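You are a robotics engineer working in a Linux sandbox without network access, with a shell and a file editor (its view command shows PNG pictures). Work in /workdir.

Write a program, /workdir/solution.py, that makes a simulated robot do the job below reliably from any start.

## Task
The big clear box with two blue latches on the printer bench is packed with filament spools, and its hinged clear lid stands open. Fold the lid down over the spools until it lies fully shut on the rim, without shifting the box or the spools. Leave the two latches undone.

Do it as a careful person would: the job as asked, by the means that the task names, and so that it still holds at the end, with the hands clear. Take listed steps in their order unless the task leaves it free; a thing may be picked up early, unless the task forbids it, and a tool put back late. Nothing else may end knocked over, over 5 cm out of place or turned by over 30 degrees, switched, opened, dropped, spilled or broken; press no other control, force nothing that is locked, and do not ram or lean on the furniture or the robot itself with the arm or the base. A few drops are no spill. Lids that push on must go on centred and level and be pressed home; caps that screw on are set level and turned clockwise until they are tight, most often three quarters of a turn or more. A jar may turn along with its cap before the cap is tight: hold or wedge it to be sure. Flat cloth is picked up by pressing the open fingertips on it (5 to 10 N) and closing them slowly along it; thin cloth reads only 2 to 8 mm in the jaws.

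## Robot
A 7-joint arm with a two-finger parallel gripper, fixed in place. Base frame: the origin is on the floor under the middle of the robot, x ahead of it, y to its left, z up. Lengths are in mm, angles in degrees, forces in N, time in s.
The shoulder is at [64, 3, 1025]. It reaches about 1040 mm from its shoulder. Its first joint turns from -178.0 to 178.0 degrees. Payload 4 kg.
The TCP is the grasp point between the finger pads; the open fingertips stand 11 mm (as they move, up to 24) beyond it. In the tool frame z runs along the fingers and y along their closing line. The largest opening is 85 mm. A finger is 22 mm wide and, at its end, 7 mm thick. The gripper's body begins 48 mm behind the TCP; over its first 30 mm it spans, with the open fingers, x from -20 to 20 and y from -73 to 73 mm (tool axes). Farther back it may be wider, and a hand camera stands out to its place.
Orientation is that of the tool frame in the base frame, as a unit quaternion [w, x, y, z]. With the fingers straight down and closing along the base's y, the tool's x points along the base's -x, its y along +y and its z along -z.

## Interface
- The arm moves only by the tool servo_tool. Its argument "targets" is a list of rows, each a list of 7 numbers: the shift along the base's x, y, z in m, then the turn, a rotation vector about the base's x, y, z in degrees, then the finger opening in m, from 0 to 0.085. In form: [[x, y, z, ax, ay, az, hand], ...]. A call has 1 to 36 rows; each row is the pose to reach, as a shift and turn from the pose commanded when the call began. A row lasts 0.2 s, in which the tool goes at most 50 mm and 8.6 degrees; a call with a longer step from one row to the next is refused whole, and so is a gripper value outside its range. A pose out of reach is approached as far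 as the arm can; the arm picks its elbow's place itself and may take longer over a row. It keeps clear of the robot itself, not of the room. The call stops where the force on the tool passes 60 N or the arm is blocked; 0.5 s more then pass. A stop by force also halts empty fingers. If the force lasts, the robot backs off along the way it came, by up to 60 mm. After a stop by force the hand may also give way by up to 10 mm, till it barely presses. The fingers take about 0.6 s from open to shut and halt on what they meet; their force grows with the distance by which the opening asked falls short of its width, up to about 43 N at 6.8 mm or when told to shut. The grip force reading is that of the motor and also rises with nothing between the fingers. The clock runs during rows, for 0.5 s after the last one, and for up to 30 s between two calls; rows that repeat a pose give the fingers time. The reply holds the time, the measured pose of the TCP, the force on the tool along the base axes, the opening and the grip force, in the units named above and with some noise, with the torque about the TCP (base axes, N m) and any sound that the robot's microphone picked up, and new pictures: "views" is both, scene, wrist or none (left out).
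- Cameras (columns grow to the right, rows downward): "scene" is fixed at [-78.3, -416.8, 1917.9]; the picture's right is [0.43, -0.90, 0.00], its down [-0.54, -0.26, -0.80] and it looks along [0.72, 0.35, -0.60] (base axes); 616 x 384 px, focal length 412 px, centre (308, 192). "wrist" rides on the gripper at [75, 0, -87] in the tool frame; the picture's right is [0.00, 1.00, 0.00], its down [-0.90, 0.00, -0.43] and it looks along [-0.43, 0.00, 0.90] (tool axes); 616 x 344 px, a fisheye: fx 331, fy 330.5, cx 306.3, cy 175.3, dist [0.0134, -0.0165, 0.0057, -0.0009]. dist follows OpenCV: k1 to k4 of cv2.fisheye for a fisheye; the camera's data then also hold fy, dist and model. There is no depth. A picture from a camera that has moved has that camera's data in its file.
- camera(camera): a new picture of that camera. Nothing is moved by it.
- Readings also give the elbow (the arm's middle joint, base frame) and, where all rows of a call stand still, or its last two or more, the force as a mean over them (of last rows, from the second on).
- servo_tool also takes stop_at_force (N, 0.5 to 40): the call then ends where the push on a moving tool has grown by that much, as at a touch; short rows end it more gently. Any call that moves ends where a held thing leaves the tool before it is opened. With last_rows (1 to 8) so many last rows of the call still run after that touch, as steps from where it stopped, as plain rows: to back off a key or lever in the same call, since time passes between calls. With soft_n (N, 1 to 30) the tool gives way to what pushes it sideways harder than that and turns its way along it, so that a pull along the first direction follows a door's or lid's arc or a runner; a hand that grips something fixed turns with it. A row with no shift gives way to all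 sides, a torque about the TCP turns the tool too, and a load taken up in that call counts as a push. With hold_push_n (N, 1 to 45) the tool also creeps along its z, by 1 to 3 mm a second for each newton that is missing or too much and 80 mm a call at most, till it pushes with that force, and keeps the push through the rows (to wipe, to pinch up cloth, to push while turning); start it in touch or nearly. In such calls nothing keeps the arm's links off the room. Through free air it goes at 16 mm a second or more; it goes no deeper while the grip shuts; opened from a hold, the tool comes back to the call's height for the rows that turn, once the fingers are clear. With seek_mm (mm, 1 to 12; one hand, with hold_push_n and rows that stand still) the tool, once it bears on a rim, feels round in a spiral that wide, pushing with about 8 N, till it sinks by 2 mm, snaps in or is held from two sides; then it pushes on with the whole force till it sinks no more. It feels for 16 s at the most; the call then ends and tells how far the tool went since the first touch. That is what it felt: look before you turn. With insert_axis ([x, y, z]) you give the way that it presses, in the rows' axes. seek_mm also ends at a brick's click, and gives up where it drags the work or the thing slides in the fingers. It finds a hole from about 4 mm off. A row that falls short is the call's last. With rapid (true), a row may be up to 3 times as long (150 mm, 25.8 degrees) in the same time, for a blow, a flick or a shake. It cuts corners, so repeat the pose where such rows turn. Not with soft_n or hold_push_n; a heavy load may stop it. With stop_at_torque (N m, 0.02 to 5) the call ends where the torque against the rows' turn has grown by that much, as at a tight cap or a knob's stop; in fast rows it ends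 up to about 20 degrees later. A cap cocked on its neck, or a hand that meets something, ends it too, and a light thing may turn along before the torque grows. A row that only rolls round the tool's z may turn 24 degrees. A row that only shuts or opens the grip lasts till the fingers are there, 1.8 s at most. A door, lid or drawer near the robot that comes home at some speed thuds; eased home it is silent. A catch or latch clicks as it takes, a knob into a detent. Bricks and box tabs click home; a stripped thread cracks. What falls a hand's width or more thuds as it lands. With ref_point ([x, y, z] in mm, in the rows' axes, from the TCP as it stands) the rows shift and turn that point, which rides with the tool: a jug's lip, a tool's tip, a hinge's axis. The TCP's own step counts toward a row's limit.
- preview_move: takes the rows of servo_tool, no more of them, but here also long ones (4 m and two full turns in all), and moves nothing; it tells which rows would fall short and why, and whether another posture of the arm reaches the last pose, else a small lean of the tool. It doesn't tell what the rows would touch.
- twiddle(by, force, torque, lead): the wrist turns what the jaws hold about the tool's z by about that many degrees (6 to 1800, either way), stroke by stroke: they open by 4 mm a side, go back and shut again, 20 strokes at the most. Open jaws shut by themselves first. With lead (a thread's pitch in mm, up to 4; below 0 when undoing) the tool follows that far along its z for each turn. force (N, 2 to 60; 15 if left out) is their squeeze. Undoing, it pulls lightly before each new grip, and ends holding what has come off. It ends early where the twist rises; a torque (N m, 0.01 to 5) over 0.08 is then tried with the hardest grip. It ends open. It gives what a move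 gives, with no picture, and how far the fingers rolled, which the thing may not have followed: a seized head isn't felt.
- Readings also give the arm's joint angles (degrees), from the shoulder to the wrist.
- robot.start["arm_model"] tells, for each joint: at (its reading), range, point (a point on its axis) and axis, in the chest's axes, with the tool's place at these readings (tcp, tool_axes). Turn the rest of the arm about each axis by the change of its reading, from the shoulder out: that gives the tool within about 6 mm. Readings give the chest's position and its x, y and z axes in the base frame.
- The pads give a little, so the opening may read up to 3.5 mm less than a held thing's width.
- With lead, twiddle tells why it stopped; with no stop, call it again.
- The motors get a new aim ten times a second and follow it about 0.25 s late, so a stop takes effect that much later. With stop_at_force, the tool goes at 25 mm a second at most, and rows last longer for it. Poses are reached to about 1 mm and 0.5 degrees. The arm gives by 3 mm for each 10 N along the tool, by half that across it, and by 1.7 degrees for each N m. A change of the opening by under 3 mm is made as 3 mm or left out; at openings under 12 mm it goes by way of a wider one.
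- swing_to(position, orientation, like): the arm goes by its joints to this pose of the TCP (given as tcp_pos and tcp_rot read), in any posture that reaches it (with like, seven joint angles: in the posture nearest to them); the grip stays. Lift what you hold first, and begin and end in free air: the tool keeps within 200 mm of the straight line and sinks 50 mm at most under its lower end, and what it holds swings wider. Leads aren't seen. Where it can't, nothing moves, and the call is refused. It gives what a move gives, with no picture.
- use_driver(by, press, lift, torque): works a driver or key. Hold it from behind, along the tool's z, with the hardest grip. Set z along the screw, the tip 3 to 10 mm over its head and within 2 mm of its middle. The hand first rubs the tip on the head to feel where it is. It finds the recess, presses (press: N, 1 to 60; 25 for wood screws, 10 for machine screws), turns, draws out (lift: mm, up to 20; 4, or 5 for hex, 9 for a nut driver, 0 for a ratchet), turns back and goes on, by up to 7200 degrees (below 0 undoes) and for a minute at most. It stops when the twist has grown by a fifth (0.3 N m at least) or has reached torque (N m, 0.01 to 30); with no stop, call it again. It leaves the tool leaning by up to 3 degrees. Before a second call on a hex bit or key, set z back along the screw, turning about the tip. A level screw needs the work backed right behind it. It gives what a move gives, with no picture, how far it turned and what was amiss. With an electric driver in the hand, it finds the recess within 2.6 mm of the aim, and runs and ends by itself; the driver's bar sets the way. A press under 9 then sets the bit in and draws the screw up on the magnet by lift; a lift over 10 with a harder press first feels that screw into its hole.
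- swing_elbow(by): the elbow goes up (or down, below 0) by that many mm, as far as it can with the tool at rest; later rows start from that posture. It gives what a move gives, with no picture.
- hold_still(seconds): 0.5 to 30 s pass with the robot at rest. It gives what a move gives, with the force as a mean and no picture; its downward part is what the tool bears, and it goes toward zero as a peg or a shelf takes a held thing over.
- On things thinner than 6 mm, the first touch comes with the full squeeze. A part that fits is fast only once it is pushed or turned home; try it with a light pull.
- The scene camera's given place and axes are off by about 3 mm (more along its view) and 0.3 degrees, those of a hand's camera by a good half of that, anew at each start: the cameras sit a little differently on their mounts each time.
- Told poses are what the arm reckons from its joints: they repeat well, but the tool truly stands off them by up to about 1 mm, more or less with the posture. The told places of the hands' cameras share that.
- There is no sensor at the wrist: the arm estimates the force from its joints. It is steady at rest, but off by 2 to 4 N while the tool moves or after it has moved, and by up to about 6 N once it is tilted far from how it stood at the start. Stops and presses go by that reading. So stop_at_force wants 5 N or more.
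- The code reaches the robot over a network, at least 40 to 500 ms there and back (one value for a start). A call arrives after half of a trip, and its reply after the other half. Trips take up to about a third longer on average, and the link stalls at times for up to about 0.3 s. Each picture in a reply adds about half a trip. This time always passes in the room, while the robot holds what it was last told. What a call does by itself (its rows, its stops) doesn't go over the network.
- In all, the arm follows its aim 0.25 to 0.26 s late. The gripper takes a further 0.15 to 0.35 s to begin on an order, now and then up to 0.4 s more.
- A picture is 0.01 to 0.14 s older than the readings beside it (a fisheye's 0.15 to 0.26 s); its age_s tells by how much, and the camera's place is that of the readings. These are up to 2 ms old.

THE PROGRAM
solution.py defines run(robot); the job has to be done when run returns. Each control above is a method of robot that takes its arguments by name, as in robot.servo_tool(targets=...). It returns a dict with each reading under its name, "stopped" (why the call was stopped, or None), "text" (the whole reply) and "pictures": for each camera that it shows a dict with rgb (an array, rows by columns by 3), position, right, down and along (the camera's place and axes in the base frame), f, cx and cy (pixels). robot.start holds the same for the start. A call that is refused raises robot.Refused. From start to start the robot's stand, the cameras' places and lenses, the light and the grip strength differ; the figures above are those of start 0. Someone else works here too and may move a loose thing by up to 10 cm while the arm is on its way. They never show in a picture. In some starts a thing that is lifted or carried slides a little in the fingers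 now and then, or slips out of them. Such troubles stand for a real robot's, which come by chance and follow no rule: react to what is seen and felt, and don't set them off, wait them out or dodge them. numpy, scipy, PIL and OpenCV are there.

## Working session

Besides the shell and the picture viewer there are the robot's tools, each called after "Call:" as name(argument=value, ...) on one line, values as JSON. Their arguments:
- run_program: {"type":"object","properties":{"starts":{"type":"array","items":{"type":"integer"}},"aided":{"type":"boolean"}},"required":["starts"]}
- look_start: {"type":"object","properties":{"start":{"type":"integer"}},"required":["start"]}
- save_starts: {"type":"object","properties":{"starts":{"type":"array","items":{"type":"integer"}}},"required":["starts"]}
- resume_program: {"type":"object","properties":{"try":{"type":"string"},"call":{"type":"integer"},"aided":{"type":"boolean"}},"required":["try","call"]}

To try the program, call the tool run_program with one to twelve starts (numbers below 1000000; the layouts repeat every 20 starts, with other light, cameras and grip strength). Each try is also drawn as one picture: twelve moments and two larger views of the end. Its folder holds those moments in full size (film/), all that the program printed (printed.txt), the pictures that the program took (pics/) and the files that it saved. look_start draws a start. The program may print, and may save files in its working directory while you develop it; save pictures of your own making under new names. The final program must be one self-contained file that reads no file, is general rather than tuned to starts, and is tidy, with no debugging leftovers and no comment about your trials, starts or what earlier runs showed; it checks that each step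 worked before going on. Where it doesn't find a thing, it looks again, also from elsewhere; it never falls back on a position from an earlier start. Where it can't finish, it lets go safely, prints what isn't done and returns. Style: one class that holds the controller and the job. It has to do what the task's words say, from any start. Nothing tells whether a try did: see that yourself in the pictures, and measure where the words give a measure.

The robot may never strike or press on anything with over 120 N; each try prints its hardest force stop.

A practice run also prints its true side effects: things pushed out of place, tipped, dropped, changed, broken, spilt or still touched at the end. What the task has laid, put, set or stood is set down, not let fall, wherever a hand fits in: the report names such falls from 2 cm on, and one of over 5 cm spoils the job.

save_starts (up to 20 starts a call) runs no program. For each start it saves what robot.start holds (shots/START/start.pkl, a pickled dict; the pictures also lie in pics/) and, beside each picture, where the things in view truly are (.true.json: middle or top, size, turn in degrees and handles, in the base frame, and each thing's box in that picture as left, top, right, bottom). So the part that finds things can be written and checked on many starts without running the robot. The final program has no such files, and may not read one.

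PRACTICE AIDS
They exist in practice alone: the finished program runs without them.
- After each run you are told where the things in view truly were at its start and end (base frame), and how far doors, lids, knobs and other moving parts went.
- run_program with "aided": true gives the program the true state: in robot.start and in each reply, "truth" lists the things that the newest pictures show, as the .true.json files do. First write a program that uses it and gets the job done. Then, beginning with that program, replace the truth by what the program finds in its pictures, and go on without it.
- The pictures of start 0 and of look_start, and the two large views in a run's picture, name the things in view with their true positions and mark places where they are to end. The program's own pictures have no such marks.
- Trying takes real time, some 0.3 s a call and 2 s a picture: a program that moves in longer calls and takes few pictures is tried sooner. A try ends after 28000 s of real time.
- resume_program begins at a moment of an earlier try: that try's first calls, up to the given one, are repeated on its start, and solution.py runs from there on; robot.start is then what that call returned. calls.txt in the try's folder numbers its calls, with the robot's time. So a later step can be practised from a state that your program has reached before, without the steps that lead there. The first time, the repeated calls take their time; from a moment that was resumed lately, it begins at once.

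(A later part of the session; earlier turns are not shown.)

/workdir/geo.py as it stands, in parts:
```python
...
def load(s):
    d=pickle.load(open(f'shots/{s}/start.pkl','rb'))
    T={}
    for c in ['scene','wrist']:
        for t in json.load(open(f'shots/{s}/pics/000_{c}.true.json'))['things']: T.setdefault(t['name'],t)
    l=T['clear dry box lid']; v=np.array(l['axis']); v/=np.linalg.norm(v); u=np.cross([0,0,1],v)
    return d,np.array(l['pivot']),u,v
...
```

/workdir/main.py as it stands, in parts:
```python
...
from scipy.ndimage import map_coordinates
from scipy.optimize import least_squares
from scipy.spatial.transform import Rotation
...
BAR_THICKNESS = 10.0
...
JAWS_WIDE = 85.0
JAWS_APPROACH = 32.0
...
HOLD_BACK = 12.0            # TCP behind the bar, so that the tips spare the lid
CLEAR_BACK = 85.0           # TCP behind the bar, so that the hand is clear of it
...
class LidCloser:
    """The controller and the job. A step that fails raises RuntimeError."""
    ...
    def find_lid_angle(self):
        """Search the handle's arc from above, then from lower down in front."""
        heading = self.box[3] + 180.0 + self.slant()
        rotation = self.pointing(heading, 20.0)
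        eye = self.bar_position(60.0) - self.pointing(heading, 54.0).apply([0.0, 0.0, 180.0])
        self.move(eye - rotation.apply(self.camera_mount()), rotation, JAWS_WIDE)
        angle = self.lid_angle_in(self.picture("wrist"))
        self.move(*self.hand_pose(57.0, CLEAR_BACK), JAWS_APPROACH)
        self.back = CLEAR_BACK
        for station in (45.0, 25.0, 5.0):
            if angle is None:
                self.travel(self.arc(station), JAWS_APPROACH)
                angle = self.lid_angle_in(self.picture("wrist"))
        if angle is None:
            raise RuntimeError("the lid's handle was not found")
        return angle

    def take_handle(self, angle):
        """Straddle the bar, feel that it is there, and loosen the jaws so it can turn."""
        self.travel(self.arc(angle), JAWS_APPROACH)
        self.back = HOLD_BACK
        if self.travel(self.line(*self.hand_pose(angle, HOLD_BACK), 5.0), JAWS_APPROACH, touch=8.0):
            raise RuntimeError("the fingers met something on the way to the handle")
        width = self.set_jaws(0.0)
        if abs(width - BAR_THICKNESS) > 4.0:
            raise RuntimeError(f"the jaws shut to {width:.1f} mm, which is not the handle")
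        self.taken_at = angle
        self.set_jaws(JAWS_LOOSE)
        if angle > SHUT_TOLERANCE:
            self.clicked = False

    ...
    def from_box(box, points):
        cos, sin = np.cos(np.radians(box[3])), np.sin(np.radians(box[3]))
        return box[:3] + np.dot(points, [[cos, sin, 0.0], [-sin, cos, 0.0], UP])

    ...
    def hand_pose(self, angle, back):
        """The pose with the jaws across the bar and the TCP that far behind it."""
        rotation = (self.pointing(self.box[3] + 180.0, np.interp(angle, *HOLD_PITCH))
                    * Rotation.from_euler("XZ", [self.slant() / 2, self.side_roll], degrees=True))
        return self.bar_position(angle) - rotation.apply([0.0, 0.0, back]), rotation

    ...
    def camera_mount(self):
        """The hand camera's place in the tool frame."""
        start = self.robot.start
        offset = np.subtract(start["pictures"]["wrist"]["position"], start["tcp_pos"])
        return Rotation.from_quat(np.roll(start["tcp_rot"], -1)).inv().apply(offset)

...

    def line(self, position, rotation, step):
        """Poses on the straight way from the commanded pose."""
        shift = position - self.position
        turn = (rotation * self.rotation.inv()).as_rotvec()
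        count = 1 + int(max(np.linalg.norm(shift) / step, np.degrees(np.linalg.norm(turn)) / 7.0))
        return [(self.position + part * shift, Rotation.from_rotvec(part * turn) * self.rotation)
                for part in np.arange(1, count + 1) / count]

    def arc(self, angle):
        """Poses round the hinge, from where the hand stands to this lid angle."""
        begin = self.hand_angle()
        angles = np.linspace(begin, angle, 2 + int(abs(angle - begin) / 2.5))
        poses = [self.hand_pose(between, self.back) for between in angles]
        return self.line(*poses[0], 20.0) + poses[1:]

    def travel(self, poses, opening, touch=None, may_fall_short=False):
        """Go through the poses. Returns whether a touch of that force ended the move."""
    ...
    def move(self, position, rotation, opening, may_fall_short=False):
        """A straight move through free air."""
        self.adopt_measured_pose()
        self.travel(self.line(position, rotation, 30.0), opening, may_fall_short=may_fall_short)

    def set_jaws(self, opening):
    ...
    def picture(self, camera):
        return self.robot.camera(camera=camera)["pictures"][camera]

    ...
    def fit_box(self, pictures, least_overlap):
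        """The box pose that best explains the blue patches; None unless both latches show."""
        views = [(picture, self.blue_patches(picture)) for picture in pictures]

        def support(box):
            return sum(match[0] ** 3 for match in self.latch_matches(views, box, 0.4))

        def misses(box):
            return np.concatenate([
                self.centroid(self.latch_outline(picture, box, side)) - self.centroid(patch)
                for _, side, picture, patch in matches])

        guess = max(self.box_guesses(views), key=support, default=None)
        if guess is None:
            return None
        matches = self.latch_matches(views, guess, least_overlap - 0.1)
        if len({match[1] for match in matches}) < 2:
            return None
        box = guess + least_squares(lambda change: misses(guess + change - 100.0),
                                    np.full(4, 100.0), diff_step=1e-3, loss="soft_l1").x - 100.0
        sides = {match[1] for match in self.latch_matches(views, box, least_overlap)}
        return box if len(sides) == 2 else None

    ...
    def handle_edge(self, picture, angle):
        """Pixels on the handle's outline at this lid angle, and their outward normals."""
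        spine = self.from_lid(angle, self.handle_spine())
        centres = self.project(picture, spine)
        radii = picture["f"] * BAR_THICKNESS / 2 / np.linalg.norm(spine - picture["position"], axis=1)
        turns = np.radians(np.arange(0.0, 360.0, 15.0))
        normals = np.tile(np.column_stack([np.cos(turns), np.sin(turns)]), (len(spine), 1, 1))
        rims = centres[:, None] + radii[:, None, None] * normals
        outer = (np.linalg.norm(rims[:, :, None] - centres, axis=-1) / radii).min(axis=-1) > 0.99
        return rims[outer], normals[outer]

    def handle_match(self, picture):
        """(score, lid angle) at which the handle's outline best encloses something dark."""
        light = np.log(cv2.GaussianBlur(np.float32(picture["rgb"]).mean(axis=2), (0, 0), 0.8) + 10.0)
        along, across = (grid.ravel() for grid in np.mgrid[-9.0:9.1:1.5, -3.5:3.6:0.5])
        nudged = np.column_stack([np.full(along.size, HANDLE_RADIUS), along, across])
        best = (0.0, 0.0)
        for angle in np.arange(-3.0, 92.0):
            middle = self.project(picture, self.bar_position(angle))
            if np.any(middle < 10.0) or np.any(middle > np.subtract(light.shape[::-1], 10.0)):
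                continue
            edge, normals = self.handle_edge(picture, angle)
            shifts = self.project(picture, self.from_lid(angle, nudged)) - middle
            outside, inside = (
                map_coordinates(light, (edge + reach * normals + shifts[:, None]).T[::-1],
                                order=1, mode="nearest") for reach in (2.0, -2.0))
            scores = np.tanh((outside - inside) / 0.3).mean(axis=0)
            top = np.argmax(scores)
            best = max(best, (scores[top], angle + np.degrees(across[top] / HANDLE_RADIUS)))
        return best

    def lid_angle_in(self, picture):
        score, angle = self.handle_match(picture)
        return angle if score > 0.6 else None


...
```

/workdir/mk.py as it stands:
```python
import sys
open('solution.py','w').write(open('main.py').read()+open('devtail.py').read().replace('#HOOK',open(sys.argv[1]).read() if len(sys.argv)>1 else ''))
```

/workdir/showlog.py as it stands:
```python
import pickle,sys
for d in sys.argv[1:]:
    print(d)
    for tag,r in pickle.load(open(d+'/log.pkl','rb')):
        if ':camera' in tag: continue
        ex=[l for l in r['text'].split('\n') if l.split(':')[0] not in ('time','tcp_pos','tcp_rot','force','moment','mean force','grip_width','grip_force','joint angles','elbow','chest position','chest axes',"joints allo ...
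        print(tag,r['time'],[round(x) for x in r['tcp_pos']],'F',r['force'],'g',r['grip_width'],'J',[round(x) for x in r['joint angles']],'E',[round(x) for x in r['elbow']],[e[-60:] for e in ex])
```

```bash
cd /workdir && python3 showlog.py runs/009_start0 runs/009_start1 runs/009_start2 | cut -c1-220; python3 -c "
import pickle
r=pickle.load(open('shots/0/start.pkl','rb'))
print(r['arm_model'])"
```

```text
runs/009_start0
start 0.0 [373, 18, 1129] F [0.0, 0.0, 0.0] g 85.1 J [128, -49, 54, 93, 42, 115, 114] E [260, -243, 1304] []
raise_hand 1.9 [373, 18, 1240] F [0.0, -0.7, 0.1] g 85.1 J [103, -32, 43, 84, 38, 106, 133] E [115, -210, 1386] []
look_out 5.7 [397, 18, 1394] F [0.5, -0.2, 0.8] g 85.1 J [68, -22, 24, 69, 35, 94, 63] E [9, -145, 1417] []
look_out 9.9 [396, 19, 1395] F [-0.7, -0.1, -0.1] g 85.1 J [47, -19, 18, 68, 22, 90, -17] E [-27, -100, 1424] []
look_out 13.7 [299, 185, 1394] F [-0.5, 0.9, 0.6] g 85.1 J [72, -22, 24, 68, 1, 90, 12] E [17, -151, 1415] []
look_out 17.2 [427, 134, 1470] F [-0.8, 0.4, -0.8] g 85.1 J [57, -20, 21, 68, 12, 70, -3] E [-11, -121, 1422] []
look_out 20.8 [414, -40, 1417] F [0.7, -0.9, 0.3] g 85.1 J [36, -18, 14, 68, 28, 86, -24] E [-39, -78, 1426] []
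look_out 25.8 [397, 19, 1395] F [-0.6, 0.5, 0.7] g 85.1 J [66, -21, 23, 68, 33, 94, 64] E [4, -140, 1418] []
look_out 30.1 [396, 19, 1394] F [0.6, -0.6, -1.0] g 85.1 J [44, -18, 17, 68, 20, 89, -16] E [-30, -95, 1425] []
look_out 33.1 [363, -27, 1371] F [0.0, -0.1, 0.6] g 85.1 J [38, -18, 14, 68, 23, 98, -25] E [-38, -82, 1426] []
look_out 36.3 [317, -213, 1450] F [1.0, -1.5, -0.4] g 85.1 J [18, -16, 6, 68, 54, 98, -48] E [-50, -41, 1429] []
find_lid_angle 40.2 [583, -224, 1502] F [0.9, -0.5, -0.7] g 85.1 J [69, -10, 84, 59, 5, 52, 6] E [48, -64, 1441] []
find_lid_angle 44.9 [538, -225, 1480] F [0.3, -0.5, 1.6] g 31.7 J [73, -26, 60, 61, 33, 63, 90] E [14, -174, 1405] []
take_handle 47.2 [588, -224, 1507] F [1.4, -0.4, -0.6] g 31.7 J [95, -24, 78, 46, 35, 68, 92] E [85, -164, 1412] []
take_handle 51.4 [652, -234, 1481] F [-4.0, -0.7, 4.2] g 31.7 J [110, -28, 89, 43, 41, 64, 91] E [137, -177, 1399] []
set_jaws 53.8 [655, -234, 1478] F [0.5, 0.0, 0.4] g 0.0 J [110, -28, 89, 44, 41, 64, 91] E [137, -178, 1399] []
set_jaws 56.0 [652, -234, 1482] F [-3.4, -1.1, 4.8] g 31.7 J [110, -28, 89, 43, 41, 65, 92] E [138, -176, 1399] []
let_go 59.0 [589, -225, 1508] F [1.1, -1.1, 0.8] g 32.0 J [96, -24, 78, 46, 35, 68, 92] E [87, -165, 1411] []
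withdraw 62.6 [453, -225, 1406] F [-0.3, -0.1, -0.3] g 32.0 J [50, -37, 41, 85, 36, 56, 85] E [-94, -193, 1365] []
look_out 65.6 [397, 19, 1394] F [0.1, -0.7, 0.0] g 85.1 J [47, -19, 18, 68, 23, 90, 72] E [-25, -101, 1424] []
look_out 70.0 [396, 18, 1394] F [0.4, -0.2, 0.1] g 85.1 J [24, -17, 8, 68, 10, 87, -8] E [-49, -53, 1428] []
look_out 72.9 [363, -27, 1371] F [0.0, -0.6, 0.1] g 85.1 J [18, -16, 7, 68, 15, 95, -17] E [-51, -42, 1429] []
look_out 76.2 [316, -213, 1450] F [1.6, -0.3, 0.1] g 85.1 J [-1, -16, -2, 68, 46, 92, -44] E [-57, -3, 1429] []
find_lid_angle 80.1 [583, -223, 1502] F [-0.3, -0.2, -1.2] g 85.1 J [17, 1, 51, 58, -23, 54, 20] E [74, -4, 1445] []
find_lid_angle 84.8 [537, -225, 1481] F [0.8, -1.1, 1.1] g 31.7 J [16, -3, 56, 61, -32, 63, 126] E [49, -12, 1445] []
take_handle 86.4 [547, -225, 1485] F [0.6, 0.0, 0.7] g 31.7 J [14, 0, 58, 59, -36, 65, 126] E [66, -7, 1446] []
take_handle 90.6 [612, -234, 1456] F [-0.2, -1.4, 0.2] g 31.7 J [8, 9, 58, 58, -48, 62, 132] E [130, 2, 1440] []
set_jaws 93.7 [613, -234, 1455] F [2.6, -1.1, -1.9] g 9.6 J [8, 9, 58, 58, -48, 63, 131] E [133, 2, 1439] []
set_jaws 96.6 [612, -234, 1457] F [1.9, -1.2, -0.9] g 14.1 J [8, 9, 58, 58, -47, 62, 131] E [130, 2, 1440] []
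lower_lid 104.3 [499, -234, 1350] F [-0.7, -1.7, -1.0] g 14.4 J [15, -16, 46, 93, -22, 40, 131] E [-48, -37, 1430] []
let_go 112.0 [613, -234, 1456] F [0.3, 0.0, -1.2] g 14.4 J [10, 9, 61, 58, -49, 63, 132] E [134, 4, 1439] []
set_jaws 114.2 [612, -234, 1456] F [0.3, -1.0, 0.2] g 32.3 J [10, 9, 61, 58, -49, 63, 132] E [134, 4, 1439] []
let_go 117.0 [546, -225, 1486] F [1.1, -1.5, -1.6] g 32.3 J [16, 0, 59, 58, -35, 65, 126] E [66, -7, 1446] []
withdraw 120.0 [453, -225, 1406] F [0.1, -1.4, 0.0] g 32.3 J [14, -21, 41, 85, -13, 50, 121] E [-83, -42, 1418] []
look_out 123.0 [396, 19, 1394] F [-0.2, -0.3, -0.7] g 85.1 J [5, -16, 0, 68, 1, 86, 89] E [-56, -15, 1429] []
look_out 127.3 [396, 19, 1394] F [0.9, 0.3, 0.1] g 85.1 J [-18, -16, -9, 68, -10, 87, 7] E [-56, 31, 1428] []
look_out 130.2 [363, -26, 1371] F [-0.5, 1.1, 1.5] g 85.1 J [-23, -17, -11, 68, -3, 94, -2] E [-55, 42, 1427] []
look_out 134.1 [317, -214, 1450] F [0.9, -1.7, -0.2] g 85.1 J [-18, -16, -9, 68, 38, 88, -39] E [-55, 31, 1428] []
find_lid_angle 137.8 [582, -223, 1503] F [-0.2, -1.4, -0.3] g 85.1 J [-7, 2, 27, 57, -23, 55, 20] E [74, -8, 1445] []
find_lid_angle 142.5 [538, -225, 1480] F [0.3, -1.5, -0.2] g 32.6 J [-11, -1, 32, 61, -36, 64, 127] E [54, -5, 1446] []
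take_handle 144.1 [546, -225, 1486] F [-0.7, -1.3, -0.1] g 32.6 J [-11, 0, 32, 58, -36, 64, 126] E [65, -8, 1446] []
take_handle 148.3 [613, -234, 1456] F [0.3, -1.0, 1.3] g 32.6 J [-11, 7, 31, 58, -40, 59, 128] E [112, -17, 1442] []
set_jaws 151.2 [613, -234, 1455] F [1.1, 0.7, -1.0] g 9.6 J [-11, 7, 31, 58, -40, 59, 127] E [113, -17, 1442] []
set_jaws 154.2 [613, -234, 1456] F [0.7, -1.8, 1.5] g 14.1 J [-11, 7, 31, 58, -39, 59, 128] E [112, -17, 1442] []
lower_lid 170.3 [432, -234, 1153] F [-1.7, 0.6, -1.3] g 14.4 J [15, -23, 55, 125, -41, 22, 165] E [-90, -49, 1415] []
press_home 175.7 [433, -234, 1126] F [0.6, -0.5, 2.6] g 14.4 J [28, -28, 63, 129, -27, 13, 153] E [-107, -98, 1399] ['heard: click', "ose now lies on the row's line, as far along as the tool got"]
set_jaws 177.9 [432, -234, 1125] F [-1.7, -1.2, -0.3] g 32.3 J [28, -28, 62, 129, -27, 14, 153] E [-106, -97, 1399] []
let_go 180.7 [370, -225, 1162] F [-0.3, -1.4, -0.1] g 32.3 J [7, -33, 48, 127, -21, 28, 148] E [-163, -34, 1380] []
withdraw 185.5 [452, -224, 1406] F [0.6, -1.7, 0.1] g 32.3 J [0, -18, 36, 85, -24, 52, 130] E [-64, -7, 1427] []
look_out 188.5 [396, 19, 1394] F [-0.2, -1.7, 1.5] g 85.1 J [-8, -16, -5, 68, -5, 86, 94] E [-58, 11, 1429] []
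look_out 192.8 [396, 19, 1394] F [-0.4, -0.4, 0.3] g 85.1 J [-30, -17, -14, 68, -16, 88, 12] E [-52, 58, 1426] []
look_out 195.7 [364, -28, 1370] F [0.0, -1.0, 0.5] g 85.1 J [-36, -17, -16, 67, -8, 94, 3] E [-47, 69, 1426] []
look_out 199.9 [317, -212, 1451] F [0.5, -1.8, -0.7] g 85.1 J [-16, -16, -8, 67, 39, 89, -39] E [-55, 27, 1429] []
find_lid_angle 203.7 [583, -224, 1503] F [0.3, -2.0, -0.2] g 85.1 J [-4, 2, 30, 57, -23, 54, 20] E [75, -7, 1445] []
find_lid_angle 208.4 [537, -225, 1480] F [0.8, -2.1, 0.1] g 31.7 J [-8, -1, 34, 60, -35, 64, 126] E [54, -6, 1446] []
find_lid_angle 210.8 [475, -225, 1430] F [0.8, -0.6, 0.9] g 31.7 J [-8, -12, 32, 78, -31, 56, 132] E [-26, 6, 1437] []
find_lid_angle 214.6 [401, -224, 1325] F [0.5, -1.2, 1.0] g 31.7 J [-8, -24, 34, 101, -28, 49, 140] E [-107, 17, 1410] []
take_handle 219.2 [369, -225, 1163] F [0.3, -1.0, 0.3] g 32.0 J [2, -31, 47, 126, -27, 30, 154] E [-151, -16, 1389] []
take_handle 223.3 [430, -234, 1126] F [-0.8, -1.7, 1.0] g 31.7 J [26, -28, 62, 128, -26, 14, 152] E [-107, -93, 1400] []
set_jaws 225.8 [432, -234, 1129] F [1.3, -0.2, 5.5] g 9.6 J [27, -28, 62, 128, -26, 14, 152] E [-107, -93, 1400] []
set_jaws 228.2 [432, -234, 1129] F [-0.1, -1.0, 0.6] g 14.1 J [27, -28, 62, 128, -26, 14, 152] E [-107, -93, 1400] []
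press_home 229.8 [432, -234, 1126] F [0.6, -0.2, 2.4] g 14.1 J [28, -28, 62, 129, -25, 14, 152] E [-108, -98, 1398] ["ose now lies on the row's line, as far along as the tool got"]
set_jaws 232.0 [430, -234, 1126] F [-1.3, -0.5, 0.3] g 32.0 J [26, -27, 62, 128, -25, 15, 152] E [-105, -91, 1401] []
let_go 234.8 [368, -225, 1163] F [1.3, -2.1, -0.1] g 32.3 J [6, -33, 47, 126, -20, 28, 146] E [-162, -32, 1381] []
confirm_shut 236.4 [368, -225, 1170] F [0.7, -0.5, -0.2] g 85.1 J [4, -32, 45, 125, -19, 30, 144] E [-159, -24, 1384] []
withdraw 242.5 [452, -225, 1406] F [0.3, -0.6, -1.4] g 31.7 J [0, -18, 36, 84, -23, 53, 128] E [-64, -7, 1427] []
runs/009_start1
start 0.0 [484, 108, 1130] F [0.0, 0.0, 0.0] g 85.1 J [-7, 20, -33, 70, 11, 93, 156] E [199, -23, 1421] []
raise_hand 1.8 [484, 108, 1240] F [1.7, -0.1, -0.2] g 85.1 J [-13, 8, -33, 67, 5, 89, 162] E [109, -18, 1442] []
look_out 6.1 [381, 80, 1395] F [3.4, 1.1, -0.1] g 85.1 J [-2, -17, -6, 68, -9, 87, 98] E [-63, -1, 1427] []
look_out 9.9 [381, 80, 1394] F [2.0, 0.7, 1.3] g 85.1 J [-2, -17, -6, 68, -9, 87, 8] E [-65, -2, 1427] []
look_out 12.8 [252, 222, 1395] F [1.2, 0.1, -1.1] g 85.1 J [21, -17, 4, 68, -31, 99, 39] E [-52, -48, 1428] []
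look_out 15.3 [386, 199, 1470] F [4.2, 2.5, -1.3] g 85.1 J [10, -17, -1, 68, -26, 74, 23] E [-58, -27, 1428] []
look_out 18.2 [411, 27, 1417] F [3.1, 1.2, 1.8] g 85.1 J [-2, -17, -6, 68, 2, 81, -4] E [-63, -2, 1427] []
look_out 22.5 [380, 80, 1394] F [3.7, 0.4, 0.0] g 85.1 J [29, -17, 7, 68, 6, 87, 85] E [-46, -64, 1427] []
look_out 26.3 [380, 80, 1394] F [3.5, 0.8, 0.1] g 85.1 J [6, -17, -3, 68, -4, 86, 4] E [-62, -19, 1427] []
look_out 28.2 [351, 76, 1371] F [2.1, 0.3, 0.5] g 85.1 J [7, -17, -2, 68, -4, 94, 5] E [-59, -19, 1428] []
look_out 30.3 [389, 182, 1457] F [3.5, 2.6, -0.9] g 85.1 J [16, -17, 2, 68, -19, 74, 18] E [-57, -39, 1427] []
find_lid_angle 33.1 [546, 74, 1499] F [3.7, 2.5, 0.2] g 85.1 J [-6, -4, -34, 62, 41, 64, -39] E [28, -3, 1444] []
find_lid_angle 36.9 [512, 110, 1477] F [2.6, 1.3, 1.6] g 31.7 J [13, 9, -49, 54, 76, 98, 22] E [123, 7, 1441] []
take_handle 38.9 [550, 73, 1506] F [2.7, 1.5, 0.6] g 31.7 J [10, 12, -48, 44, 75, 95, 31] E [143, 7, 1437] []
take_handle 41.8 [585, 54, 1490] F [2.3, 1.3, 2.7] g 31.7 J [4, 13, -46, 47, 72, 89, 31] E [150, 0, 1436] ["ose now lies on the row's line, as far along as the tool got"]
set_jaws 43.4 [585, 55, 1489] F [2.4, 1.2, 2.0] g 31.7 J [5, 13, -46, 47, 72, 89, 31] E [149, 0, 1436] []
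let_go 46.0 [526, 86, 1518] F [2.8, 0.9, 0.7] g 31.7 J [17, 12, -46, 41, 78, 99, 32] E [140, 16, 1438] []
withdraw 49.4 [452, 171, 1402] F [2.6, 1.5, 0.8] g 31.7 J [23, 7, -50, 71, 75, 103, 4] E [105, 11, 1443] []
look_out 52.0 [380, 80, 1395] F [2.7, 0.8, 0.1] g 85.1 J [33, -17, 9, 68, 8, 87, 84] E [-42, -72, 1427] []
look_out 55.7 [381, 81, 1394] F [3.0, 0.3, 0.2] g 85.1 J [10, -17, -1, 68, -2, 87, 3] E [-59, -26, 1428] []
look_out 57.6 [351, 74, 1371] F [2.3, 0.8, 0.3] g 85.1 J [10, -17, 0, 68, -3, 94, 4] E [-58, -27, 1428] []
look_out 59.8 [389, 183, 1456] F [4.0, 2.5, 0.3] g 85.1 J [20, -17, 3, 68, -17, 74, 17] E [-53, -46, 1428] []
find_lid_angle 62.7 [545, 73, 1501] F [3.3, 1.7, -0.4] g 85.1 J [-7, -4, -35, 62, 41, 64, -38] E [28, -3, 1444] []
find_lid_angle 66.4 [512, 111, 1478] F [2.8, 0.2, 0.6] g 32.0 J [16, 9, -46, 54, 75, 97, 22] E [119, 9, 1441] []
take_handle 68.0 [522, 101, 1487] F [2.1, 1.6, 0.4] g 32.0 J [14, 9, -46, 51, 75, 96, 25] E [124, 9, 1441] []
take_handle 72.0 [582, 70, 1458] F [2.9, 0.9, 0.3] g 32.0 J [3, 11, -46, 56, 71, 86, 24] E [135, -3, 1439] []
set_jaws 74.0 [582, 70, 1458] F [2.4, 1.1, 0.2] g 9.9 J [3, 11, -46, 56, 71, 86, 23] E [135, -3, 1439] []
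set_jaws 76.0 [582, 70, 1458] F [3.0, 0.6, 0.3] g 13.9 J [4, 11, -46, 56, 71, 86, 23] E [136, -3, 1439] []
lower_lid 83.7 [499, 154, 1348] F [1.7, 0.1, -1.9] g 14.5 J [14, 7, -49, 80, 72, 92, -2] E [109, 4, 1443] []
let_go 91.4 [582, 70, 1458] F [0.8, 2.8, -0.5] g 14.5 J [3, 11, -46, 56, 70, 86, 24] E [136, -3, 1439] []
set_jaws 93.4 [582, 70, 1458] F [1.8, 2.4, 0.1] g 32.3 J [3, 11, -46, 56, 70, 86, 24] E [136, -3, 1439] []
let_go 96.0 [522, 101, 1486] F [2.4, 0.5, 1.3] g 32.3 J [13, 10, -47, 51, 75, 97, 25] E [125, 8, 1441] []
withdraw 98.8 [454, 170, 1403] F [3.1, 1.0, 0.9] g 32.3 J [23, 7, -50, 70, 75, 103, 3] E [107, 12, 1443] []
look_out 101.5 [380, 80, 1394] F [3.5, 1.3, 0.7] g 85.1 J [33, -18, 9, 68, 8, 87, 84] E [-43, -73, 1426] []
look_out 105.2 [380, 80, 1394] F [1.5, 1.2, 0.9] g 85.1 J [10, -17, -1, 68, -3, 87, 3] E [-59, -27, 1428] []
look_out 107.1 [351, 75, 1372] F [2.4, 1.1, 0.5] g 85.1 J [10, -17, 0, 68, -3, 94, 4] E [-58, -27, 1428] []
look_out 109.2 [389, 183, 1456] F [3.1, 1.3, 0.3] g 85.1 J [20, -17, 3, 68, -16, 74, 16] E [-53, -46, 1428] []
find_lid_angle 112.0 [545, 73, 1499] F [2.9, 1.6, 1.5] g 85.1 J [-8, -4, -36, 62, 42, 65, -39] E [30, -3, 1445] []
find_lid_angle 115.7 [512, 110, 1477] F [2.4, 0.0, 1.7] g 31.7 J [14, 8, -47, 55, 74, 96, 22] E [114, 6, 1442] []
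take_handle 117.1 [521, 101, 1485] F [2.3, 0.7, 0.7] g 31.7 J [13, 8, -46, 53, 73, 95, 24] E [118, 6, 1442] []
take_handle 121.1 [581, 71, 1456] F [2.1, 1.1, 1.2] g 32.0 J [1, 10, -48, 57, 70, 85, 23] E [131, -6, 1440] []
set_jaws 123.3 [581, 71, 1456] F [0.7, 2.2, 1.1] g 9.9 J [1, 10, -48, 57, 70, 85, 23] E [130, -6, 1440] []
set_jaws 125.3 [581, 71, 1456] F [2.6, 1.5, 0.8] g 13.9 J [2, 11, -48, 57, 70, 85, 24] E [133, -5, 1439] []
lower_lid 141.4 [452, 201, 1150] F [2.3, 0.4, 0.2] g 14.5 J [22, 16, -53, 105, 71, 92, -39] E [168, 36, 1430] []
press_home 145.8 [452, 201, 1130] F [3.1, 0.7, 2.8] g 14.5 J [24, 18, -53, 108, 72, 91, -43] E [178, 43, 1427] ['heard: click', "ose now lies on the row's line, as far along as the tool got"]
set_jaws 147.8 [452, 201, 1130] F [2.4, 1.0, 1.1] g 32.3 J [23, 18, -53, 107, 72, 90, -42] E [177, 41, 1427] []
let_go 150.4 [394, 229, 1165] F [2.6, 0.1, 0.2] g 32.3 J [32, 16, -54, 102, 66, 100, -42] E [161, 53, 1430] []
withdraw 155.0 [453, 170, 1401] F [3.4, 0.9, 0.2] g 32.3 J [24, 7, -48, 70, 74, 103, 4] E [105, 12, 1443] []
look_out 157.6 [381, 80, 1394] F [3.4, 0.5, 1.2] g 85.1 J [32, -17, 8, 68, 8, 87, 85] E [-43, -71, 1427] []
look_out 161.3 [380, 81, 1395] F [2.5, 1.1, 0.5] g 85.1 J [9, -17, -2, 68, -3, 87, 3] E [-59, -25, 1428] []
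look_out 163.1 [352, 75, 1371] F [2.6, 0.5, 0.5] g 85.1 J [10, -17, -1, 68, -3, 94, 4] E [-60, -26, 1427] []
look_out 165.3 [388, 182, 1456] F [3.2, 0.2, 0.1] g 85.1 J [19, -17, 3, 68, -17, 74, 17] E [-54, -44, 1427] []
find_lid_angle 168.1 [546, 74, 1500] F [3.4, 1.3, 1.4] g 85.1 J [-8, -4, -36, 62, 41, 64, -39] E [28, -2, 1444] []
find_lid_angle 171.9 [513, 111, 1477] F [2.1, 0.4, 0.7] g 32.0 J [13, 10, -50, 54, 76, 98, 22] E [125, 7, 1441] []
find_lid_angle 174.1 [469, 155, 1428] F [1.5, 0.0, 0.3] g 32.0 J [19, 8, -52, 65, 76, 103, 9] E [113, 10, 1442] []
find_lid_angle 177.5 [417, 207, 1323] F [2.3, -0.1, 2.0] g 32.0 J [26, 10, -56, 82, 73, 108, -14] E [126, 23, 1440] []
take_handle 181.3 [394, 230, 1171] F [2.0, 0.6, 1.5] g 32.0 J [30, 17, -58, 101, 67, 102, -41] E [168, 53, 1428] []
take_handle 185.3 [451, 203, 1134] F [2.4, 0.4, 0.6] g 32.0 J [22, 18, -54, 106, 72, 92, -42] E [181, 40, 1426] []
set_jaws 187.5 [451, 203, 1134] F [1.2, 1.2, 0.9] g 9.9 J [22, 18, -55, 106, 72, 92, -41] E [181, 40, 1426] []
set_jaws 189.3 [451, 203, 1135] F [3.1, -0.1, 0.8] g 14.5 J [22, 18, -55, 106, 72, 92, -41] E [180, 40, 1426] []
press_home 191.4 [451, 202, 1130] F [3.0, 0.0, 2.1] g 14.5 J [23, 19, -54, 107, 72, 92, -43] E [182, 42, 1425] ["ose now lies on the row's line, as far along as the tool got"]
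set_jaws 193.4 [451, 202, 1131] F [2.2, 0.4, 0.6] g 32.3 J [22, 18, -54, 107, 72, 91, -42] E [181, 41, 1426] []
let_go 196.1 [394, 230, 1166] F [2.6, 0.5, 0.0] g 32.3 J [31, 17, -56, 102, 67, 101, -42] E [165, 53, 1429] []
confirm_shut 198.0 [394, 230, 1168] F [2.0, 1.0, 0.6] g 85.1 J [31, 17, -56, 101, 67, 102, -42] E [165, 54, 1429] []
withdraw 203.4 [453, 171, 1403] F [2.3, 1.4, 0.9] g 32.3 J [22, 8, -52, 70, 76, 104, 4] E [113, 13, 1442] []
runs/009_start2
start 0.0 [489, -100, 1129] F [0.0, 0.0, 0.0] g 85.3 J [-2, 17, 17, 71, -5, 92, -162] E [188, -10, 1426] []
raise_hand 1.8 [489, -100, 1239] F [-0.3, -1.5, -1.2] g 85.3 J [1, 6, 17, 68, -3, 89, -165] E [104, -5, 1443] []
look_out 5.2 [384, -76, 1394] F [0.7, -1.9, -0.8] g 85.3 J [13, -18, 12, 68, 12, 88, -99] E [-62, -34, 1426] []
look_out 9.0 [384, -78, 1394] F [0.2, -1.3, 0.4] g 85.3 J [36, -20, 20, 68, 24, 91, -18] E [-52, -88, 1421] []
look_out 12.0 [333, 108, 1394] F [-0.2, -2.3, -3.1] g 85.3 J [62, -24, 24, 69, 6, 91, 9] E [-15, -155, 1409] []
look_out 14.6 [444, 26, 1470] F [0.1, -3.1, -1.5] g 85.3 J [48, -22, 23, 68, 17, 72, -6] E [-37, -117, 1417] []
look_out 17.4 [387, -138, 1417] F [0.3, -0.2, 0.0] g 85.3 J [28, -19, 17, 69, 32, 87, -26] E [-58, -69, 1423] []
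look_out 21.1 [384, -76, 1395] F [1.0, -2.4, -0.3] g 85.3 J [13, -18, 12, 68, 12, 88, -98] E [-61, -33, 1427] []
look_out 24.9 [384, -77, 1393] F [0.2, -2.1, 0.6] g 85.3 J [35, -20, 20, 68, 24, 91, -18] E [-51, -85, 1422] []
look_out 28.1 [334, 108, 1395] F [0.1, -3.8, -2.6] g 85.3 J [62, -24, 25, 69, 5, 91, 9] E [-14, -154, 1409] []
look_out 31.6 [429, -30, 1438] F [-0.1, -2.4, -0.6] g 85.3 J [41, -21, 21, 69, 22, 78, -11] E [-47, -101, 1419] []
look_out 34.4 [302, 141, 1397] F [-0.1, -2.2, -2.1] g 85.3 J [69, -25, 25, 68, 1, 93, 14] E [2, -168, 1406] []
find_lid_angle 37.9 [602, 221, 1501] F [0.8, -4.3, -2.1] g 85.3 J [67, 6, 66, 56, -37, 58, 28] E [89, 43, 1442] []
find_lid_angle 41.9 [570, 188, 1479] F [-0.6, -3.4, -1.9] g 31.9 J [68, 2, 70, 58, -42, 67, -50] E [77, 16, 1445] []
take_handle 43.9 [607, 224, 1507] F [-0.2, -4.3, -2.7] g 31.9 J [48, 16, 71, 42, -62, 78, -53] E [148, 82, 1428] []
take_handle 47.9 [658, 263, 1480] F [-3.3, -5.4, -0.4] g 31.9 J [42, 22, 67, 39, -67, 75, -54] E [189, 105, 1411] []
set_jaws 49.9 [660, 265, 1478] F [0.7, -3.8, -2.0] g 0.0 J [43, 23, 67, 39, -67, 74, -53] E [189, 107, 1411] []
set_jaws 51.9 [657, 263, 1481] F [-1.8, -5.1, 1.0] g 31.6 J [42, 22, 67, 38, -67, 75, -54] E [189, 105, 1411] []
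let_go 54.6 [606, 224, 1508] F [0.1, -3.3, -3.3] g 31.9 J [48, 16, 70, 42, -62, 78, -53] E [148, 82, 1428] []
withdraw 58.0 [511, 128, 1405] F [0.2, -3.0, -1.6] g 31.9 J [65, -20, 46, 84, -12, 49, -59] E [6, -132, 1421] []
look_out 60.8 [384, -76, 1394] F [0.7, -1.7, -0.2] g 85.3 J [22, -19, 15, 68, 17, 88, -102] E [-60, -55, 1424] []
look_out 64.6 [385, -77, 1394] F [0.3, -1.5, -0.2] g 85.3 J [46, -21, 22, 69, 30, 93, -23] E [-41, -112, 1418] []
look_out 67.7 [334, 108, 1394] F [-0.5, -2.6, -2.9] g 85.3 J [72, -26, 25, 69, 13, 92, 3] E [9, -177, 1403] []
look_out 71.2 [429, -30, 1438] F [-0.6, -2.5, -0.6] g 85.3 J [52, -22, 24, 68, 28, 81, -16] E [-33, -127, 1415] []
look_out 74.0 [301, 140, 1396] F [-1.2, -2.8, -2.0] g 85.3 J [78, -27, 25, 69, 9, 93, 8] E [26, -188, 1400] []
find_lid_angle 77.7 [602, 221, 1501] F [-0.6, -4.7, -2.0] g 85.3 J [128, -10, 98, 56, 3, 52, 8] E [114, -48, 1440] []
find_lid_angle 81.7 [571, 187, 1478] F [-0.1, -3.4, -2.3] g 31.6 J [104, -2, 99, 60, -32, 63, -54] E [75, -9, 1445] []
take_handle 83.1 [576, 193, 1483] F [0.2, -4.4, -3.0] g 31.6 J [115, -6, 102, 57, -23, 61, -59] E [88, -29, 1444] []
take_handle 87.1 [629, 234, 1454] F [-0.8, -2.9, -1.9] g 31.6 J [142, -15, 112, 56, -2, 53, -70] E [149, -50, 1433] []
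set_jaws 89.9 [629, 234, 1453] F [-0.6, -3.4, -1.7] g 9.9 J [143, -15, 113, 56, -2, 53, -70] E [149, -50, 1433] []
set_jaws 92.8 [629, 234, 1454] F [-0.4, -4.3, -1.5] g 14.5 J [143, -15, 113, 56, -2, 54, -70] E [150, -50, 1433] []
lower_lid 100.2 [550, 154, 1348] F [0.2, -4.0, -2.9] g 14.8 J [75, -18, 56, 91, -14, 39, -55] E [36, -120, 1427] []
let_go 107.7 [629, 234, 1453] F [-1.5, -4.1, -2.8] g 14.5 J [142, -15, 111, 56, -1, 54, -70] E [152, -53, 1432] []
set_jaws 109.7 [629, 234, 1453] F [-0.6, -3.9, -1.9] g 31.6 J [142, -15, 111, 56, -1, 54, -70] E [152, -53, 1432] []
let_go 112.3 [576, 193, 1484] F [-0.3, -3.3, -2.5] g 31.6 J [115, -8, 99, 57, -19, 61, -61] E [93, -39, 1443] []
withdraw 115.4 [511, 128, 1404] F [-0.9, -3.8, -2.6] g 31.6 J [68, -22, 46, 84, -8, 48, -62] E [10, -143, 1418] []
look_out 118.2 [384, -77, 1394] F [0.7, -1.9, -0.5] g 84.7 J [24, -19, 16, 68, 18, 89, -103] E [-59, -60, 1424] []
look_out 122.0 [385, -77, 1394] F [0.9, -1.4, -0.5] g 84.7 J [50, -22, 23, 68, 32, 94, -24] E [-35, -121, 1417] []
look_out 125.1 [334, 109, 1394] F [-0.6, -2.6, -2.5] g 84.7 J [75, -27, 25, 69, 15, 93, 1] E [18, -181, 1402] []
look_out 128.7 [429, -30, 1438] F [-1.4, -2.2, -0.4] g 84.7 J [54, -23, 24, 69, 30, 81, -17] E [-29, -133, 1414] []
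look_out 131.5 [301, 140, 1396] F [-0.3, -3.2, -1.9] g 84.7 J [81, -28, 25, 69, 10, 93, 6] E [34, -195, 1397] []
find_lid_angle 135.1 [602, 221, 1500] F [-0.4, -2.7, -1.2] g 84.7 J [129, -11, 98, 56, 5, 53, 7] E [115, -47, 1439] []
find_lid_angle 139.0 [571, 188, 1479] F [-0.1, -3.6, -2.7] g 31.9 J [106, -3, 100, 59, -31, 63, -54] E [77, -14, 1445] []
take_handle 140.5 [576, 192, 1483] F [-0.4, -4.3, -2.7] g 31.9 J [115, -6, 102, 57, -23, 62, -59] E [88, -30, 1444] []
take_handle 144.5 [628, 232, 1453] F [1.0, -3.3, -2.0] g 31.9 J [142, -15, 112, 56, -3, 53, -69] E [148, -51, 1433] []
set_jaws 146.5 [628, 233, 1452] F [0.3, -2.9, -1.9] g 9.9 J [142, -15, 112, 56, -3, 53, -69] E [148, -51, 1433] []
set_jaws 148.5 [628, 232, 1453] F [0.8, -2.8, -2.1] g 14.5 J [142, -14, 112, 57, -4, 53, -69] E [146, -51, 1434] []
lower_lid 164.3 [503, 106, 1151] F [-1.5, -3.6, -3.3] g 14.8 J [77, -29, 62, 124, -10, 16, -45] E [23, -195, 1396] []
press_home 169.4 [504, 107, 1126] F [0.8, -2.0, 0.3] g 14.8 J [81, -30, 67, 127, -10, 11, -43] E [37, -204, 1392] ['heard: click', "ose now lies on the row's line, as far along as the tool got"]
set_jaws 171.2 [503, 106, 1125] F [-1.2, -3.4, -1.7] g 31.6 J [80, -30, 66, 127, -10, 12, -43] E [35, -201, 1394] []
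let_go 173.8 [453, 68, 1161] F [0.1, -2.3, -2.2] g 31.9 J [61, -35, 51, 125, -8, 25, -45] E [-46, -210, 1374] []
withdraw 178.4 [511, 128, 1404] F [-0.4, -3.7, -2.4] g 31.6 J [62, -19, 45, 83, -15, 51, -57] E [4, -119, 1425] []
look_out 181.3 [384, -77, 1394] F [-0.5, -2.1, 0.5] g 85.3 J [19, -18, 14, 69, 16, 88, -102] E [-63, -48, 1424] []
look_out 185.1 [384, -77, 1394] F [0.0, -1.9, 0.5] g 85.3 J [44, -21, 22, 68, 29, 93, -21] E [-42, -106, 1419] []
look_out 188.3 [334, 108, 1394] F [0.1, -2.8, -1.4] g 85.3 J [70, -26, 26, 69, 11, 92, 5] E [4, -173, 1405] []
look_out 191.6 [430, -30, 1438] F [0.4, -2.3, -0.3] g 85.3 J [49, -22, 23, 68, 27, 80, -14] E [-36, -120, 1417] []
look_out 194.4 [302, 140, 1396] F [-0.8, -2.6, -2.9] g 85.3 J [76, -27, 26, 69, 7, 93, 9] E [21, -183, 1402] []
find_lid_angle 198.8 [601, 222, 1501] F [-0.3, -3.6, -2.2] g 85.3 J [78, 9, 84, 57, -45, 60, 31] E [85, 65, 1440] []
find_lid_angle 202.8 [571, 187, 1479] F [-0.6, -3.8, -0.9] g 32.5 J [82, 7, 97, 60, -54, 72, -45] E [81, 57, 1441] []
find_lid_angle 205.1 [527, 144, 1429] F [0.6, -2.9, -1.7] g 32.5 J [102, 15, 137, 77, -71, 82, -27] E [52, 114, 1430] []
find_lid_angle 208.7 [474, 91, 1324] F [-1.1, -2.9, -1.3] g 32.5 J [104, 20, 152, 100, -73, 89, -6] E [41, 148, 1419] []
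take_handle 212.5 [452, 68, 1172] F [0.0, -3.8, -1.3] g 32.5 J [104, 18, 150, 123, -70, 80, 18] E [45, 134, 1424] []
take_handle 216.5 [502, 106, 1135] F [0.5, -3.6, -1.9] g 32.5 J [106, 12, 134, 125, -78, 61, 20] E [51, 90, 1436] []
set_jaws 219.0 [501, 105, 1134] F [-1.7, -4.6, -1.8] g 9.9 J [106, 12, 134, 125, -77, 61, 20] E [51, 92, 1436] []
set_jaws 221.0 [502, 106, 1135] F [-0.3, -3.5, -4.7] g 14.8 J [106, 12, 133, 125, -77, 60, 19] E [51, 91, 1436] []
press_home 223.5 [503, 106, 1127] F [1.0, -2.8, -0.2] g 14.8 J [105, 11, 132, 126, -79, 59, 22] E [54, 85, 1437] ["ose now lies on the row's line, as far along as the tool got"]
set_jaws 225.5 [502, 106, 1126] F [0.2, -3.5, -1.9] g 31.6 J [105, 11, 132, 126, -78, 59, 21] E [54, 85, 1437] []
let_go 228.1 [452, 68, 1164] F [0.2, -2.9, -2.7] g 31.6 J [102, 18, 148, 124, -71, 80, 20] E [50, 135, 1423] []
confirm_shut 230.1 [451, 68, 1168] F [-1.0, -3.7, -2.3] g 85.3 J [103, 18, 150, 124, -70, 80, 18] E [46, 136, 1423] []
withdraw 235.6 [510, 127, 1404] F [0.7, -2.8, -2.4] g 31.9 J [102, 18, 142, 84, -74, 86, -21] E [49, 131, 1425] []
{'at': [127.98, -49.08, 53.79, 92.64, 42.09, 114.56, 114.39], 'range': [[-175.0, 175.0], [-126.0, 126.0], [-175.0, 175.0], [2.0, 145.0], [-175.0, 175.0], [-117.0, 117.0], [-175.0, 175.0]], 'point': [[60.0, 0.0, -128.4], [64.2, 3.3, 0.0], [167.1, -118.1, 137.8], [259.9, -243.0, 279.5], [333.2, -70.1, 370.0], [372.9, 17.7, 414.0], [372.7, 17.8, 246.6]], 'axis': [[0.0, 0.0, 1.0], [-0.7882, -0.6154, 0.0], [-0.4651, 0.5956, -0.655], [-0.7908, 0.053, 0.6097], [-0.376, -0.8281, -0.4157], [-0.9105, 0.4134, 0.0001], [0.0001, -0.0001, 1.0]], 'slides': [False, False, False, False, False, False, False], 'tcp': [372.7, 17.8, 104.5], 'tool_axes': [[-1.0, 0.0005, 0.0001], [0.0005, 1.0, 0.0001], [-0.0001, 0.0001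, -1.0]]}
```

```bash
cd /workdir && cp main.py main_v2.py && python3 - <<'EOF'
s=open('main.py').read()
def rep(a,b):
    global s
    assert s.count(a)==1,(s.count(a),a)
    s=s.replace(a,b)
rep("from scipy.optimize import least_squares","from scipy.optimize import approx_fprime, least_squares")
rep('''        box = guess + least_squares(lambda change: misses(guess + change - 100.0),
                                    np.full(4, 100.0), diff_step=1e-3, loss="soft_l1").x - 100.0
''','''        box = least_squares(misses, guess, lambda box: approx_fprime(box, misses, 0.1),
                            loss="soft_l1").x
''')
rep('''        self.move(eye - rotation.apply(self.camera_mount()), rotation, JAWS_WIDE)
        angle = self.lid_angle_in(self.picture("wrist"))
        self.move(*self.hand_pose(57.0, CLEAR_BACK), JAWS_APPROACH)
        self.back = CLEAR_BACK
        for station in (45.0, 25.0, 5.0):
            if angle is None:
                self.travel(self.arc(station), JAWS_APPROACH)
''','''        self.advance(self.line(eye - rotation.apply(self.camera_mount()), rotation), JAWS_WIDE)
        angle = self.lid_angle_in(self.picture("wrist"))
        self.advance(self.line(*self.hand_pose(57.0, CLEAR_BACK)), JAWS_APPROACH)
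        self.back = CLEAR_BACK
        for station in (45.0, 25.0, 5.0):
            if angle is None:
                self.advance(self.arc(station), JAWS_APPROACH)
''')
rep('''        self.travel(self.arc(angle), JAWS_APPROACH)
        self.back = HOLD_BACK
        if self.travel(self.line(*self.hand_pose(angle, HOLD_BACK), 5.0), JAWS_APPROACH, touch=8.0):
            raise RuntimeError("the fingers met something on the way to the handle")
''','''        self.advance(self.arc(angle), JAWS_APPROACH)
        self.advance(self.line(*self.hand_pose(angle, HOLD_BACK), 5.0), JAWS_APPROACH, touch=8.0)
        self.back = HOLD_BACK
''')
rep('''    def line(self, position, rotation, step):''','''    def line(self, position, rotation, step=25.0):''')
rep('''        return self.line(*poses[0], 20.0) + poses[1:]''','''        return self.line(*poses[0]) + poses[1:]''')
rep('''        self.travel(self.line(position, rotation, 30.0), opening, may_fall_short=may_fall_short)
''','''        self.travel(self.line(position, rotation), opening, may_fall_short=may_fall_short)

    def advance(self, poses, opening, touch=12.0):
        """Feel the way through the poses. At a touch, go back the same way and fail."""
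        way = [(self.position, self.rotation)] + poses
        if self.travel(poses, opening, touch):
            reached = np.argmin([np.linalg.norm(position - self.position) for position, _ in poses])
            self.travel(self.line(*way[reached]) + way[reached::-1], opening)
            raise RuntimeError("the hand met something on the way to the handle")
''')
rep('''        radii = picture["f"] * BAR_THICKNESS / 2 / np.linalg.norm(spine - picture["position"], axis=1)
''','''        distances = np.linalg.norm(spine - picture["position"], axis=1)
        radii = picture["f"] * BAR_THICKNESS / 2 / distances
''')
rep('''        light = np.log(cv2.GaussianBlur(np.float32(picture["rgb"]).mean(axis=2), (0, 0), 0.8) + 10.0)
''','''        grey = cv2.GaussianBlur(np.float32(picture["rgb"]).mean(axis=2), (0, 0), 0.8)
        light = np.log(grey + 10.0)
''')
open('main.py','w').write(s)
EOF
awk 'length>100{print FILENAME": "FNR": "length}' main.py; python3 -c "import scipy;print(scipy.__version__)"; cat hook1.py; python3 - <<'EOF'
import json,glob
for s in range(0,20):
    for f in glob.glob(f'/workdir/shots/{s}/pics/*scene*.true.json'):
        d=json.load(open(f))
        if s==0: print(json.dumps(d)[:2500])
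EOF
```

```text
1.16.1
ATTEMPTS = 5
Base = Dev
class Dev(Base):
    n = 0
    def shut_lid(self):
        self.n += 1; print('attempt', self.n); super().shut_lid()
    def fit_box(self, p, least_overlap):
        return None if self.n == 1 else super().fit_box(p, least_overlap)
    def find_lid_angle(self):
        a = super().find_lid_angle(); return a + 6 if self.n == 2 else a
    def lower_lid(self):
        if self.n == 3:
            self.travel(self.arc(35.), JAWS_LOOSE, touch=30.0); raise RuntimeError('injected')
        super().lower_lid()
    def confirm_shut(self):
        if self.n == 4: raise RuntimeError('injected')
        super().confirm_shut()
{"time_s": 0.0, "things": [{"name": "clear dry box lid", "centre": [728.0, -235.0, 1279.0], "handles": [[628.0, -235.0, 1454.0]], "moves": "turns", "axis": [0.0, 1.0, 0.0], "pivot": [818.0, -235.0, 1125.0], "now": 60.0, "shut_open": [0.0, 88.0], "box": [262, 136, 525, 259]}, {"name": "clear dry box left latch", "centre": [430.0, -45.0, 1087.0], "handles": [[416.0, -45.0, 1082.0]], "moves": "turns", "axis": [0.0, -1.0, 0.0], "pivot": [459.0, -45.0, 1093.0], "now": 100.0, "shut_open": [0.0, 100.0]}, {"name": "filament spool", "centre": [660.0, -25.0, 968.0], "size": [198.0, 198.0, 65.0], "yaw": -136.0, "tilt": 90, "foot_top_z": [869.0, 1067.0], "box": [273, 240, 319, 311]}, {"name": "filament spool", "centre": [660.0, -100.0, 968.0], "size": [198.0, 198.0, 65.0], "yaw": -136.0, "tilt": 90, "foot_top_z": [869.0, 1067.0], "box": [296, 248, 344, 319]}, {"name": "clear dry box", "centre": [640.0, -235.0, 990.0], "size": [576.0, 356.0, 250.0], "yaw": -90.0, "tilt": 0, "foot_top_z": [865.0, 1115.0], "box": [249, 202, 491, 384]}, {"name": "filament spool", "centre": [660.0, -215.0, 968.0], "size": [198.0, 198.0, 65.0], "yaw":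 -136.0, "tilt": 90, "foot_top_z": [869.0, 1067.0], "box": [333, 260, 380, 336]}, {"name": "clear dry box right latch", "centre": [430.0, -425.0, 1087.0], "handles": [[416.0, -425.0, 1082.0]], "moves": "turns", "axis": [0.0, -1.0, 0.0], "pivot": [459.0, -425.0, 1093.0], "now": 100.0, "shut_open": [0.0, 100.0], "box": [392, 353, 445, 384]}]}
```

```bash
cd /workdir && cat > cmpfit.py <<'EOF'
import pickle,glob,numpy as np,importlib,types
import main, main_v2
for d in sorted(glob.glob('runs/009_*'))+sorted(glob.glob('runs/007_*')):
    try: log=pickle.load(open(d+'/log.pkl','rb'))
    except Exception as e: print(d,e); continue
    rob=types.SimpleNamespace(start=log[0][1])
    pics=[(t,r['pictures']) for t,r in log[1:] if ':camera' in t]
    idx=[i for i,(t,p) in enumerate(pics) if t.startswith('find_lid')][0]
    cu=[pics[i][1]['wrist'] for i in (idx-2,idx-1) if 'wrist' in pics[i][1]]
    a=main.LidCloser(rob).fit_box(cu,0.8); b=main_v2.LidCloser(rob).fit_box(cu,0.8)
    print(d,None if a is None else a.round(2),None if b is None else b.round(2))
EOF
python3 cmpfit.py
```

```text
runs/009_start0 [ 821.37 -235.29 1127.34  180.11] [ 821.37 -235.29 1127.34  180.11]
runs/009_start1 [ 728.06  -71.74 1124.79  134.82] [ 728.06  -71.74 1124.79  134.82]
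runs/009_start2 [ 777.86  382.13 1126.43 -134.68] [ 777.86  382.13 1126.43 -134.68]
runs/007_start11 [ 779.91  374.71 1125.01 -134.99] [ 779.91  374.71 1125.01 -134.99]
runs/007_start14 [ 778.6   378.23 1127.43 -134.84] [ 778.6   378.23 1127.43 -134.84]
runs/007_start16 [ 779.34  379.28 1122.58 -134.73] [ 779.34  379.28 1122.58 -134.73]
runs/007_start17 [ 724.93  -71.12 1125.97  134.73] [ 724.93  -71.12 1125.97  134.73]
runs/007_start2 [ 778.2   381.79 1125.42 -134.79] [ 778.2   381.79 1125.42 -134.79]
runs/007_start3 [ 819.69 -231.93 1127.18 -179.68] [ 819.69 -231.93 1127.18 -179.68]
runs/007_start4 [ 727.05  -76.29 1123.67  134.7 ] [ 727.05  -76.29 1123.67  134.7 ]
runs/007_start9 [ 820.88 -230.26 1123.22 -179.78] [ 820.88 -230.26 1123.22 -179.78]
```

```bash
cd /workdir && python3 - <<'EOF'
import json,glob
for s in range(0,20):
    for f in sorted(glob.glob(f'/workdir/shots/{s}/pics/*scene*.true.json')):
        d=json.load(open(f))
        for t in d['things']:
            if 'lid' in t['name']: print(s,t['now'],t['pivot'],t['axis'])
EOF
cat > hook2.py <<'EOF'
Base = Dev
class Dev(Base):
    n = 0
    def find_box(self):
        self.n += 1; print('attempt', self.n); super().find_box()
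        if self.n == 1:
            self.box[:3] = self.from_box(self.box, [-95.0, 0, 0])
        if self.n == 2:
            self.box[:3] = self.from_box(self.box, [-40.0, 60.0, 0])
EOF
python3 mk.py hook2.py
```

```text
0 60.0 [818.0, -235.0, 1125.0] [0.0, 1.0, 0.0]
1 60.0 [730.0, -73.0, 1125.0] [0.71, 0.71, 0.0]
2 60.0 [780.0, 377.0, 1125.0] [-0.71, 0.71, 0.0]
3 60.0 [818.0, -235.0, 1125.0] [0.0, 1.0, 0.0]
4 60.0 [730.0, -73.0, 1125.0] [0.71, 0.71, 0.0]
5 60.0 [780.0, 377.0, 1125.0] [-0.71, 0.71, 0.0]
6 60.0 [818.0, -235.0, 1125.0] [0.0, 1.0, 0.0]
7 60.0 [730.0, -73.0, 1125.0] [0.71, 0.71, 0.0]
8 60.0 [780.0, 377.0, 1125.0] [-0.71, 0.71, 0.0]
9 60.0 [818.0, -235.0, 1125.0] [0.0, 1.0, 0.0]
10 60.0 [730.0, -73.0, 1125.0] [0.71, 0.71, 0.0]
11 60.0 [780.0, 377.0, 1125.0] [-0.71, 0.71, 0.0]
12 60.0 [818.0, -235.0, 1125.0] [0.0, 1.0, 0.0]
13 60.0 [730.0, -73.0, 1125.0] [0.71, 0.71, 0.0]
14 60.0 [780.0, 377.0, 1125.0] [-0.71, 0.71, 0.0]
15 60.0 [730.0, -73.0, 1125.0] [0.71, 0.71, 0.0]
16 60.0 [780.0, 377.0, 1125.0] [-0.71, 0.71, 0.0]
17 60.0 [730.0, -73.0, 1125.0] [0.71, 0.71, 0.0]
18 60.0 [780.0, 377.0, 1125.0] [-0.71, 0.71, 0.0]
19 60.0 [780.0, 377.0, 1125.0] [-0.71, 0.71, 0.0]
```

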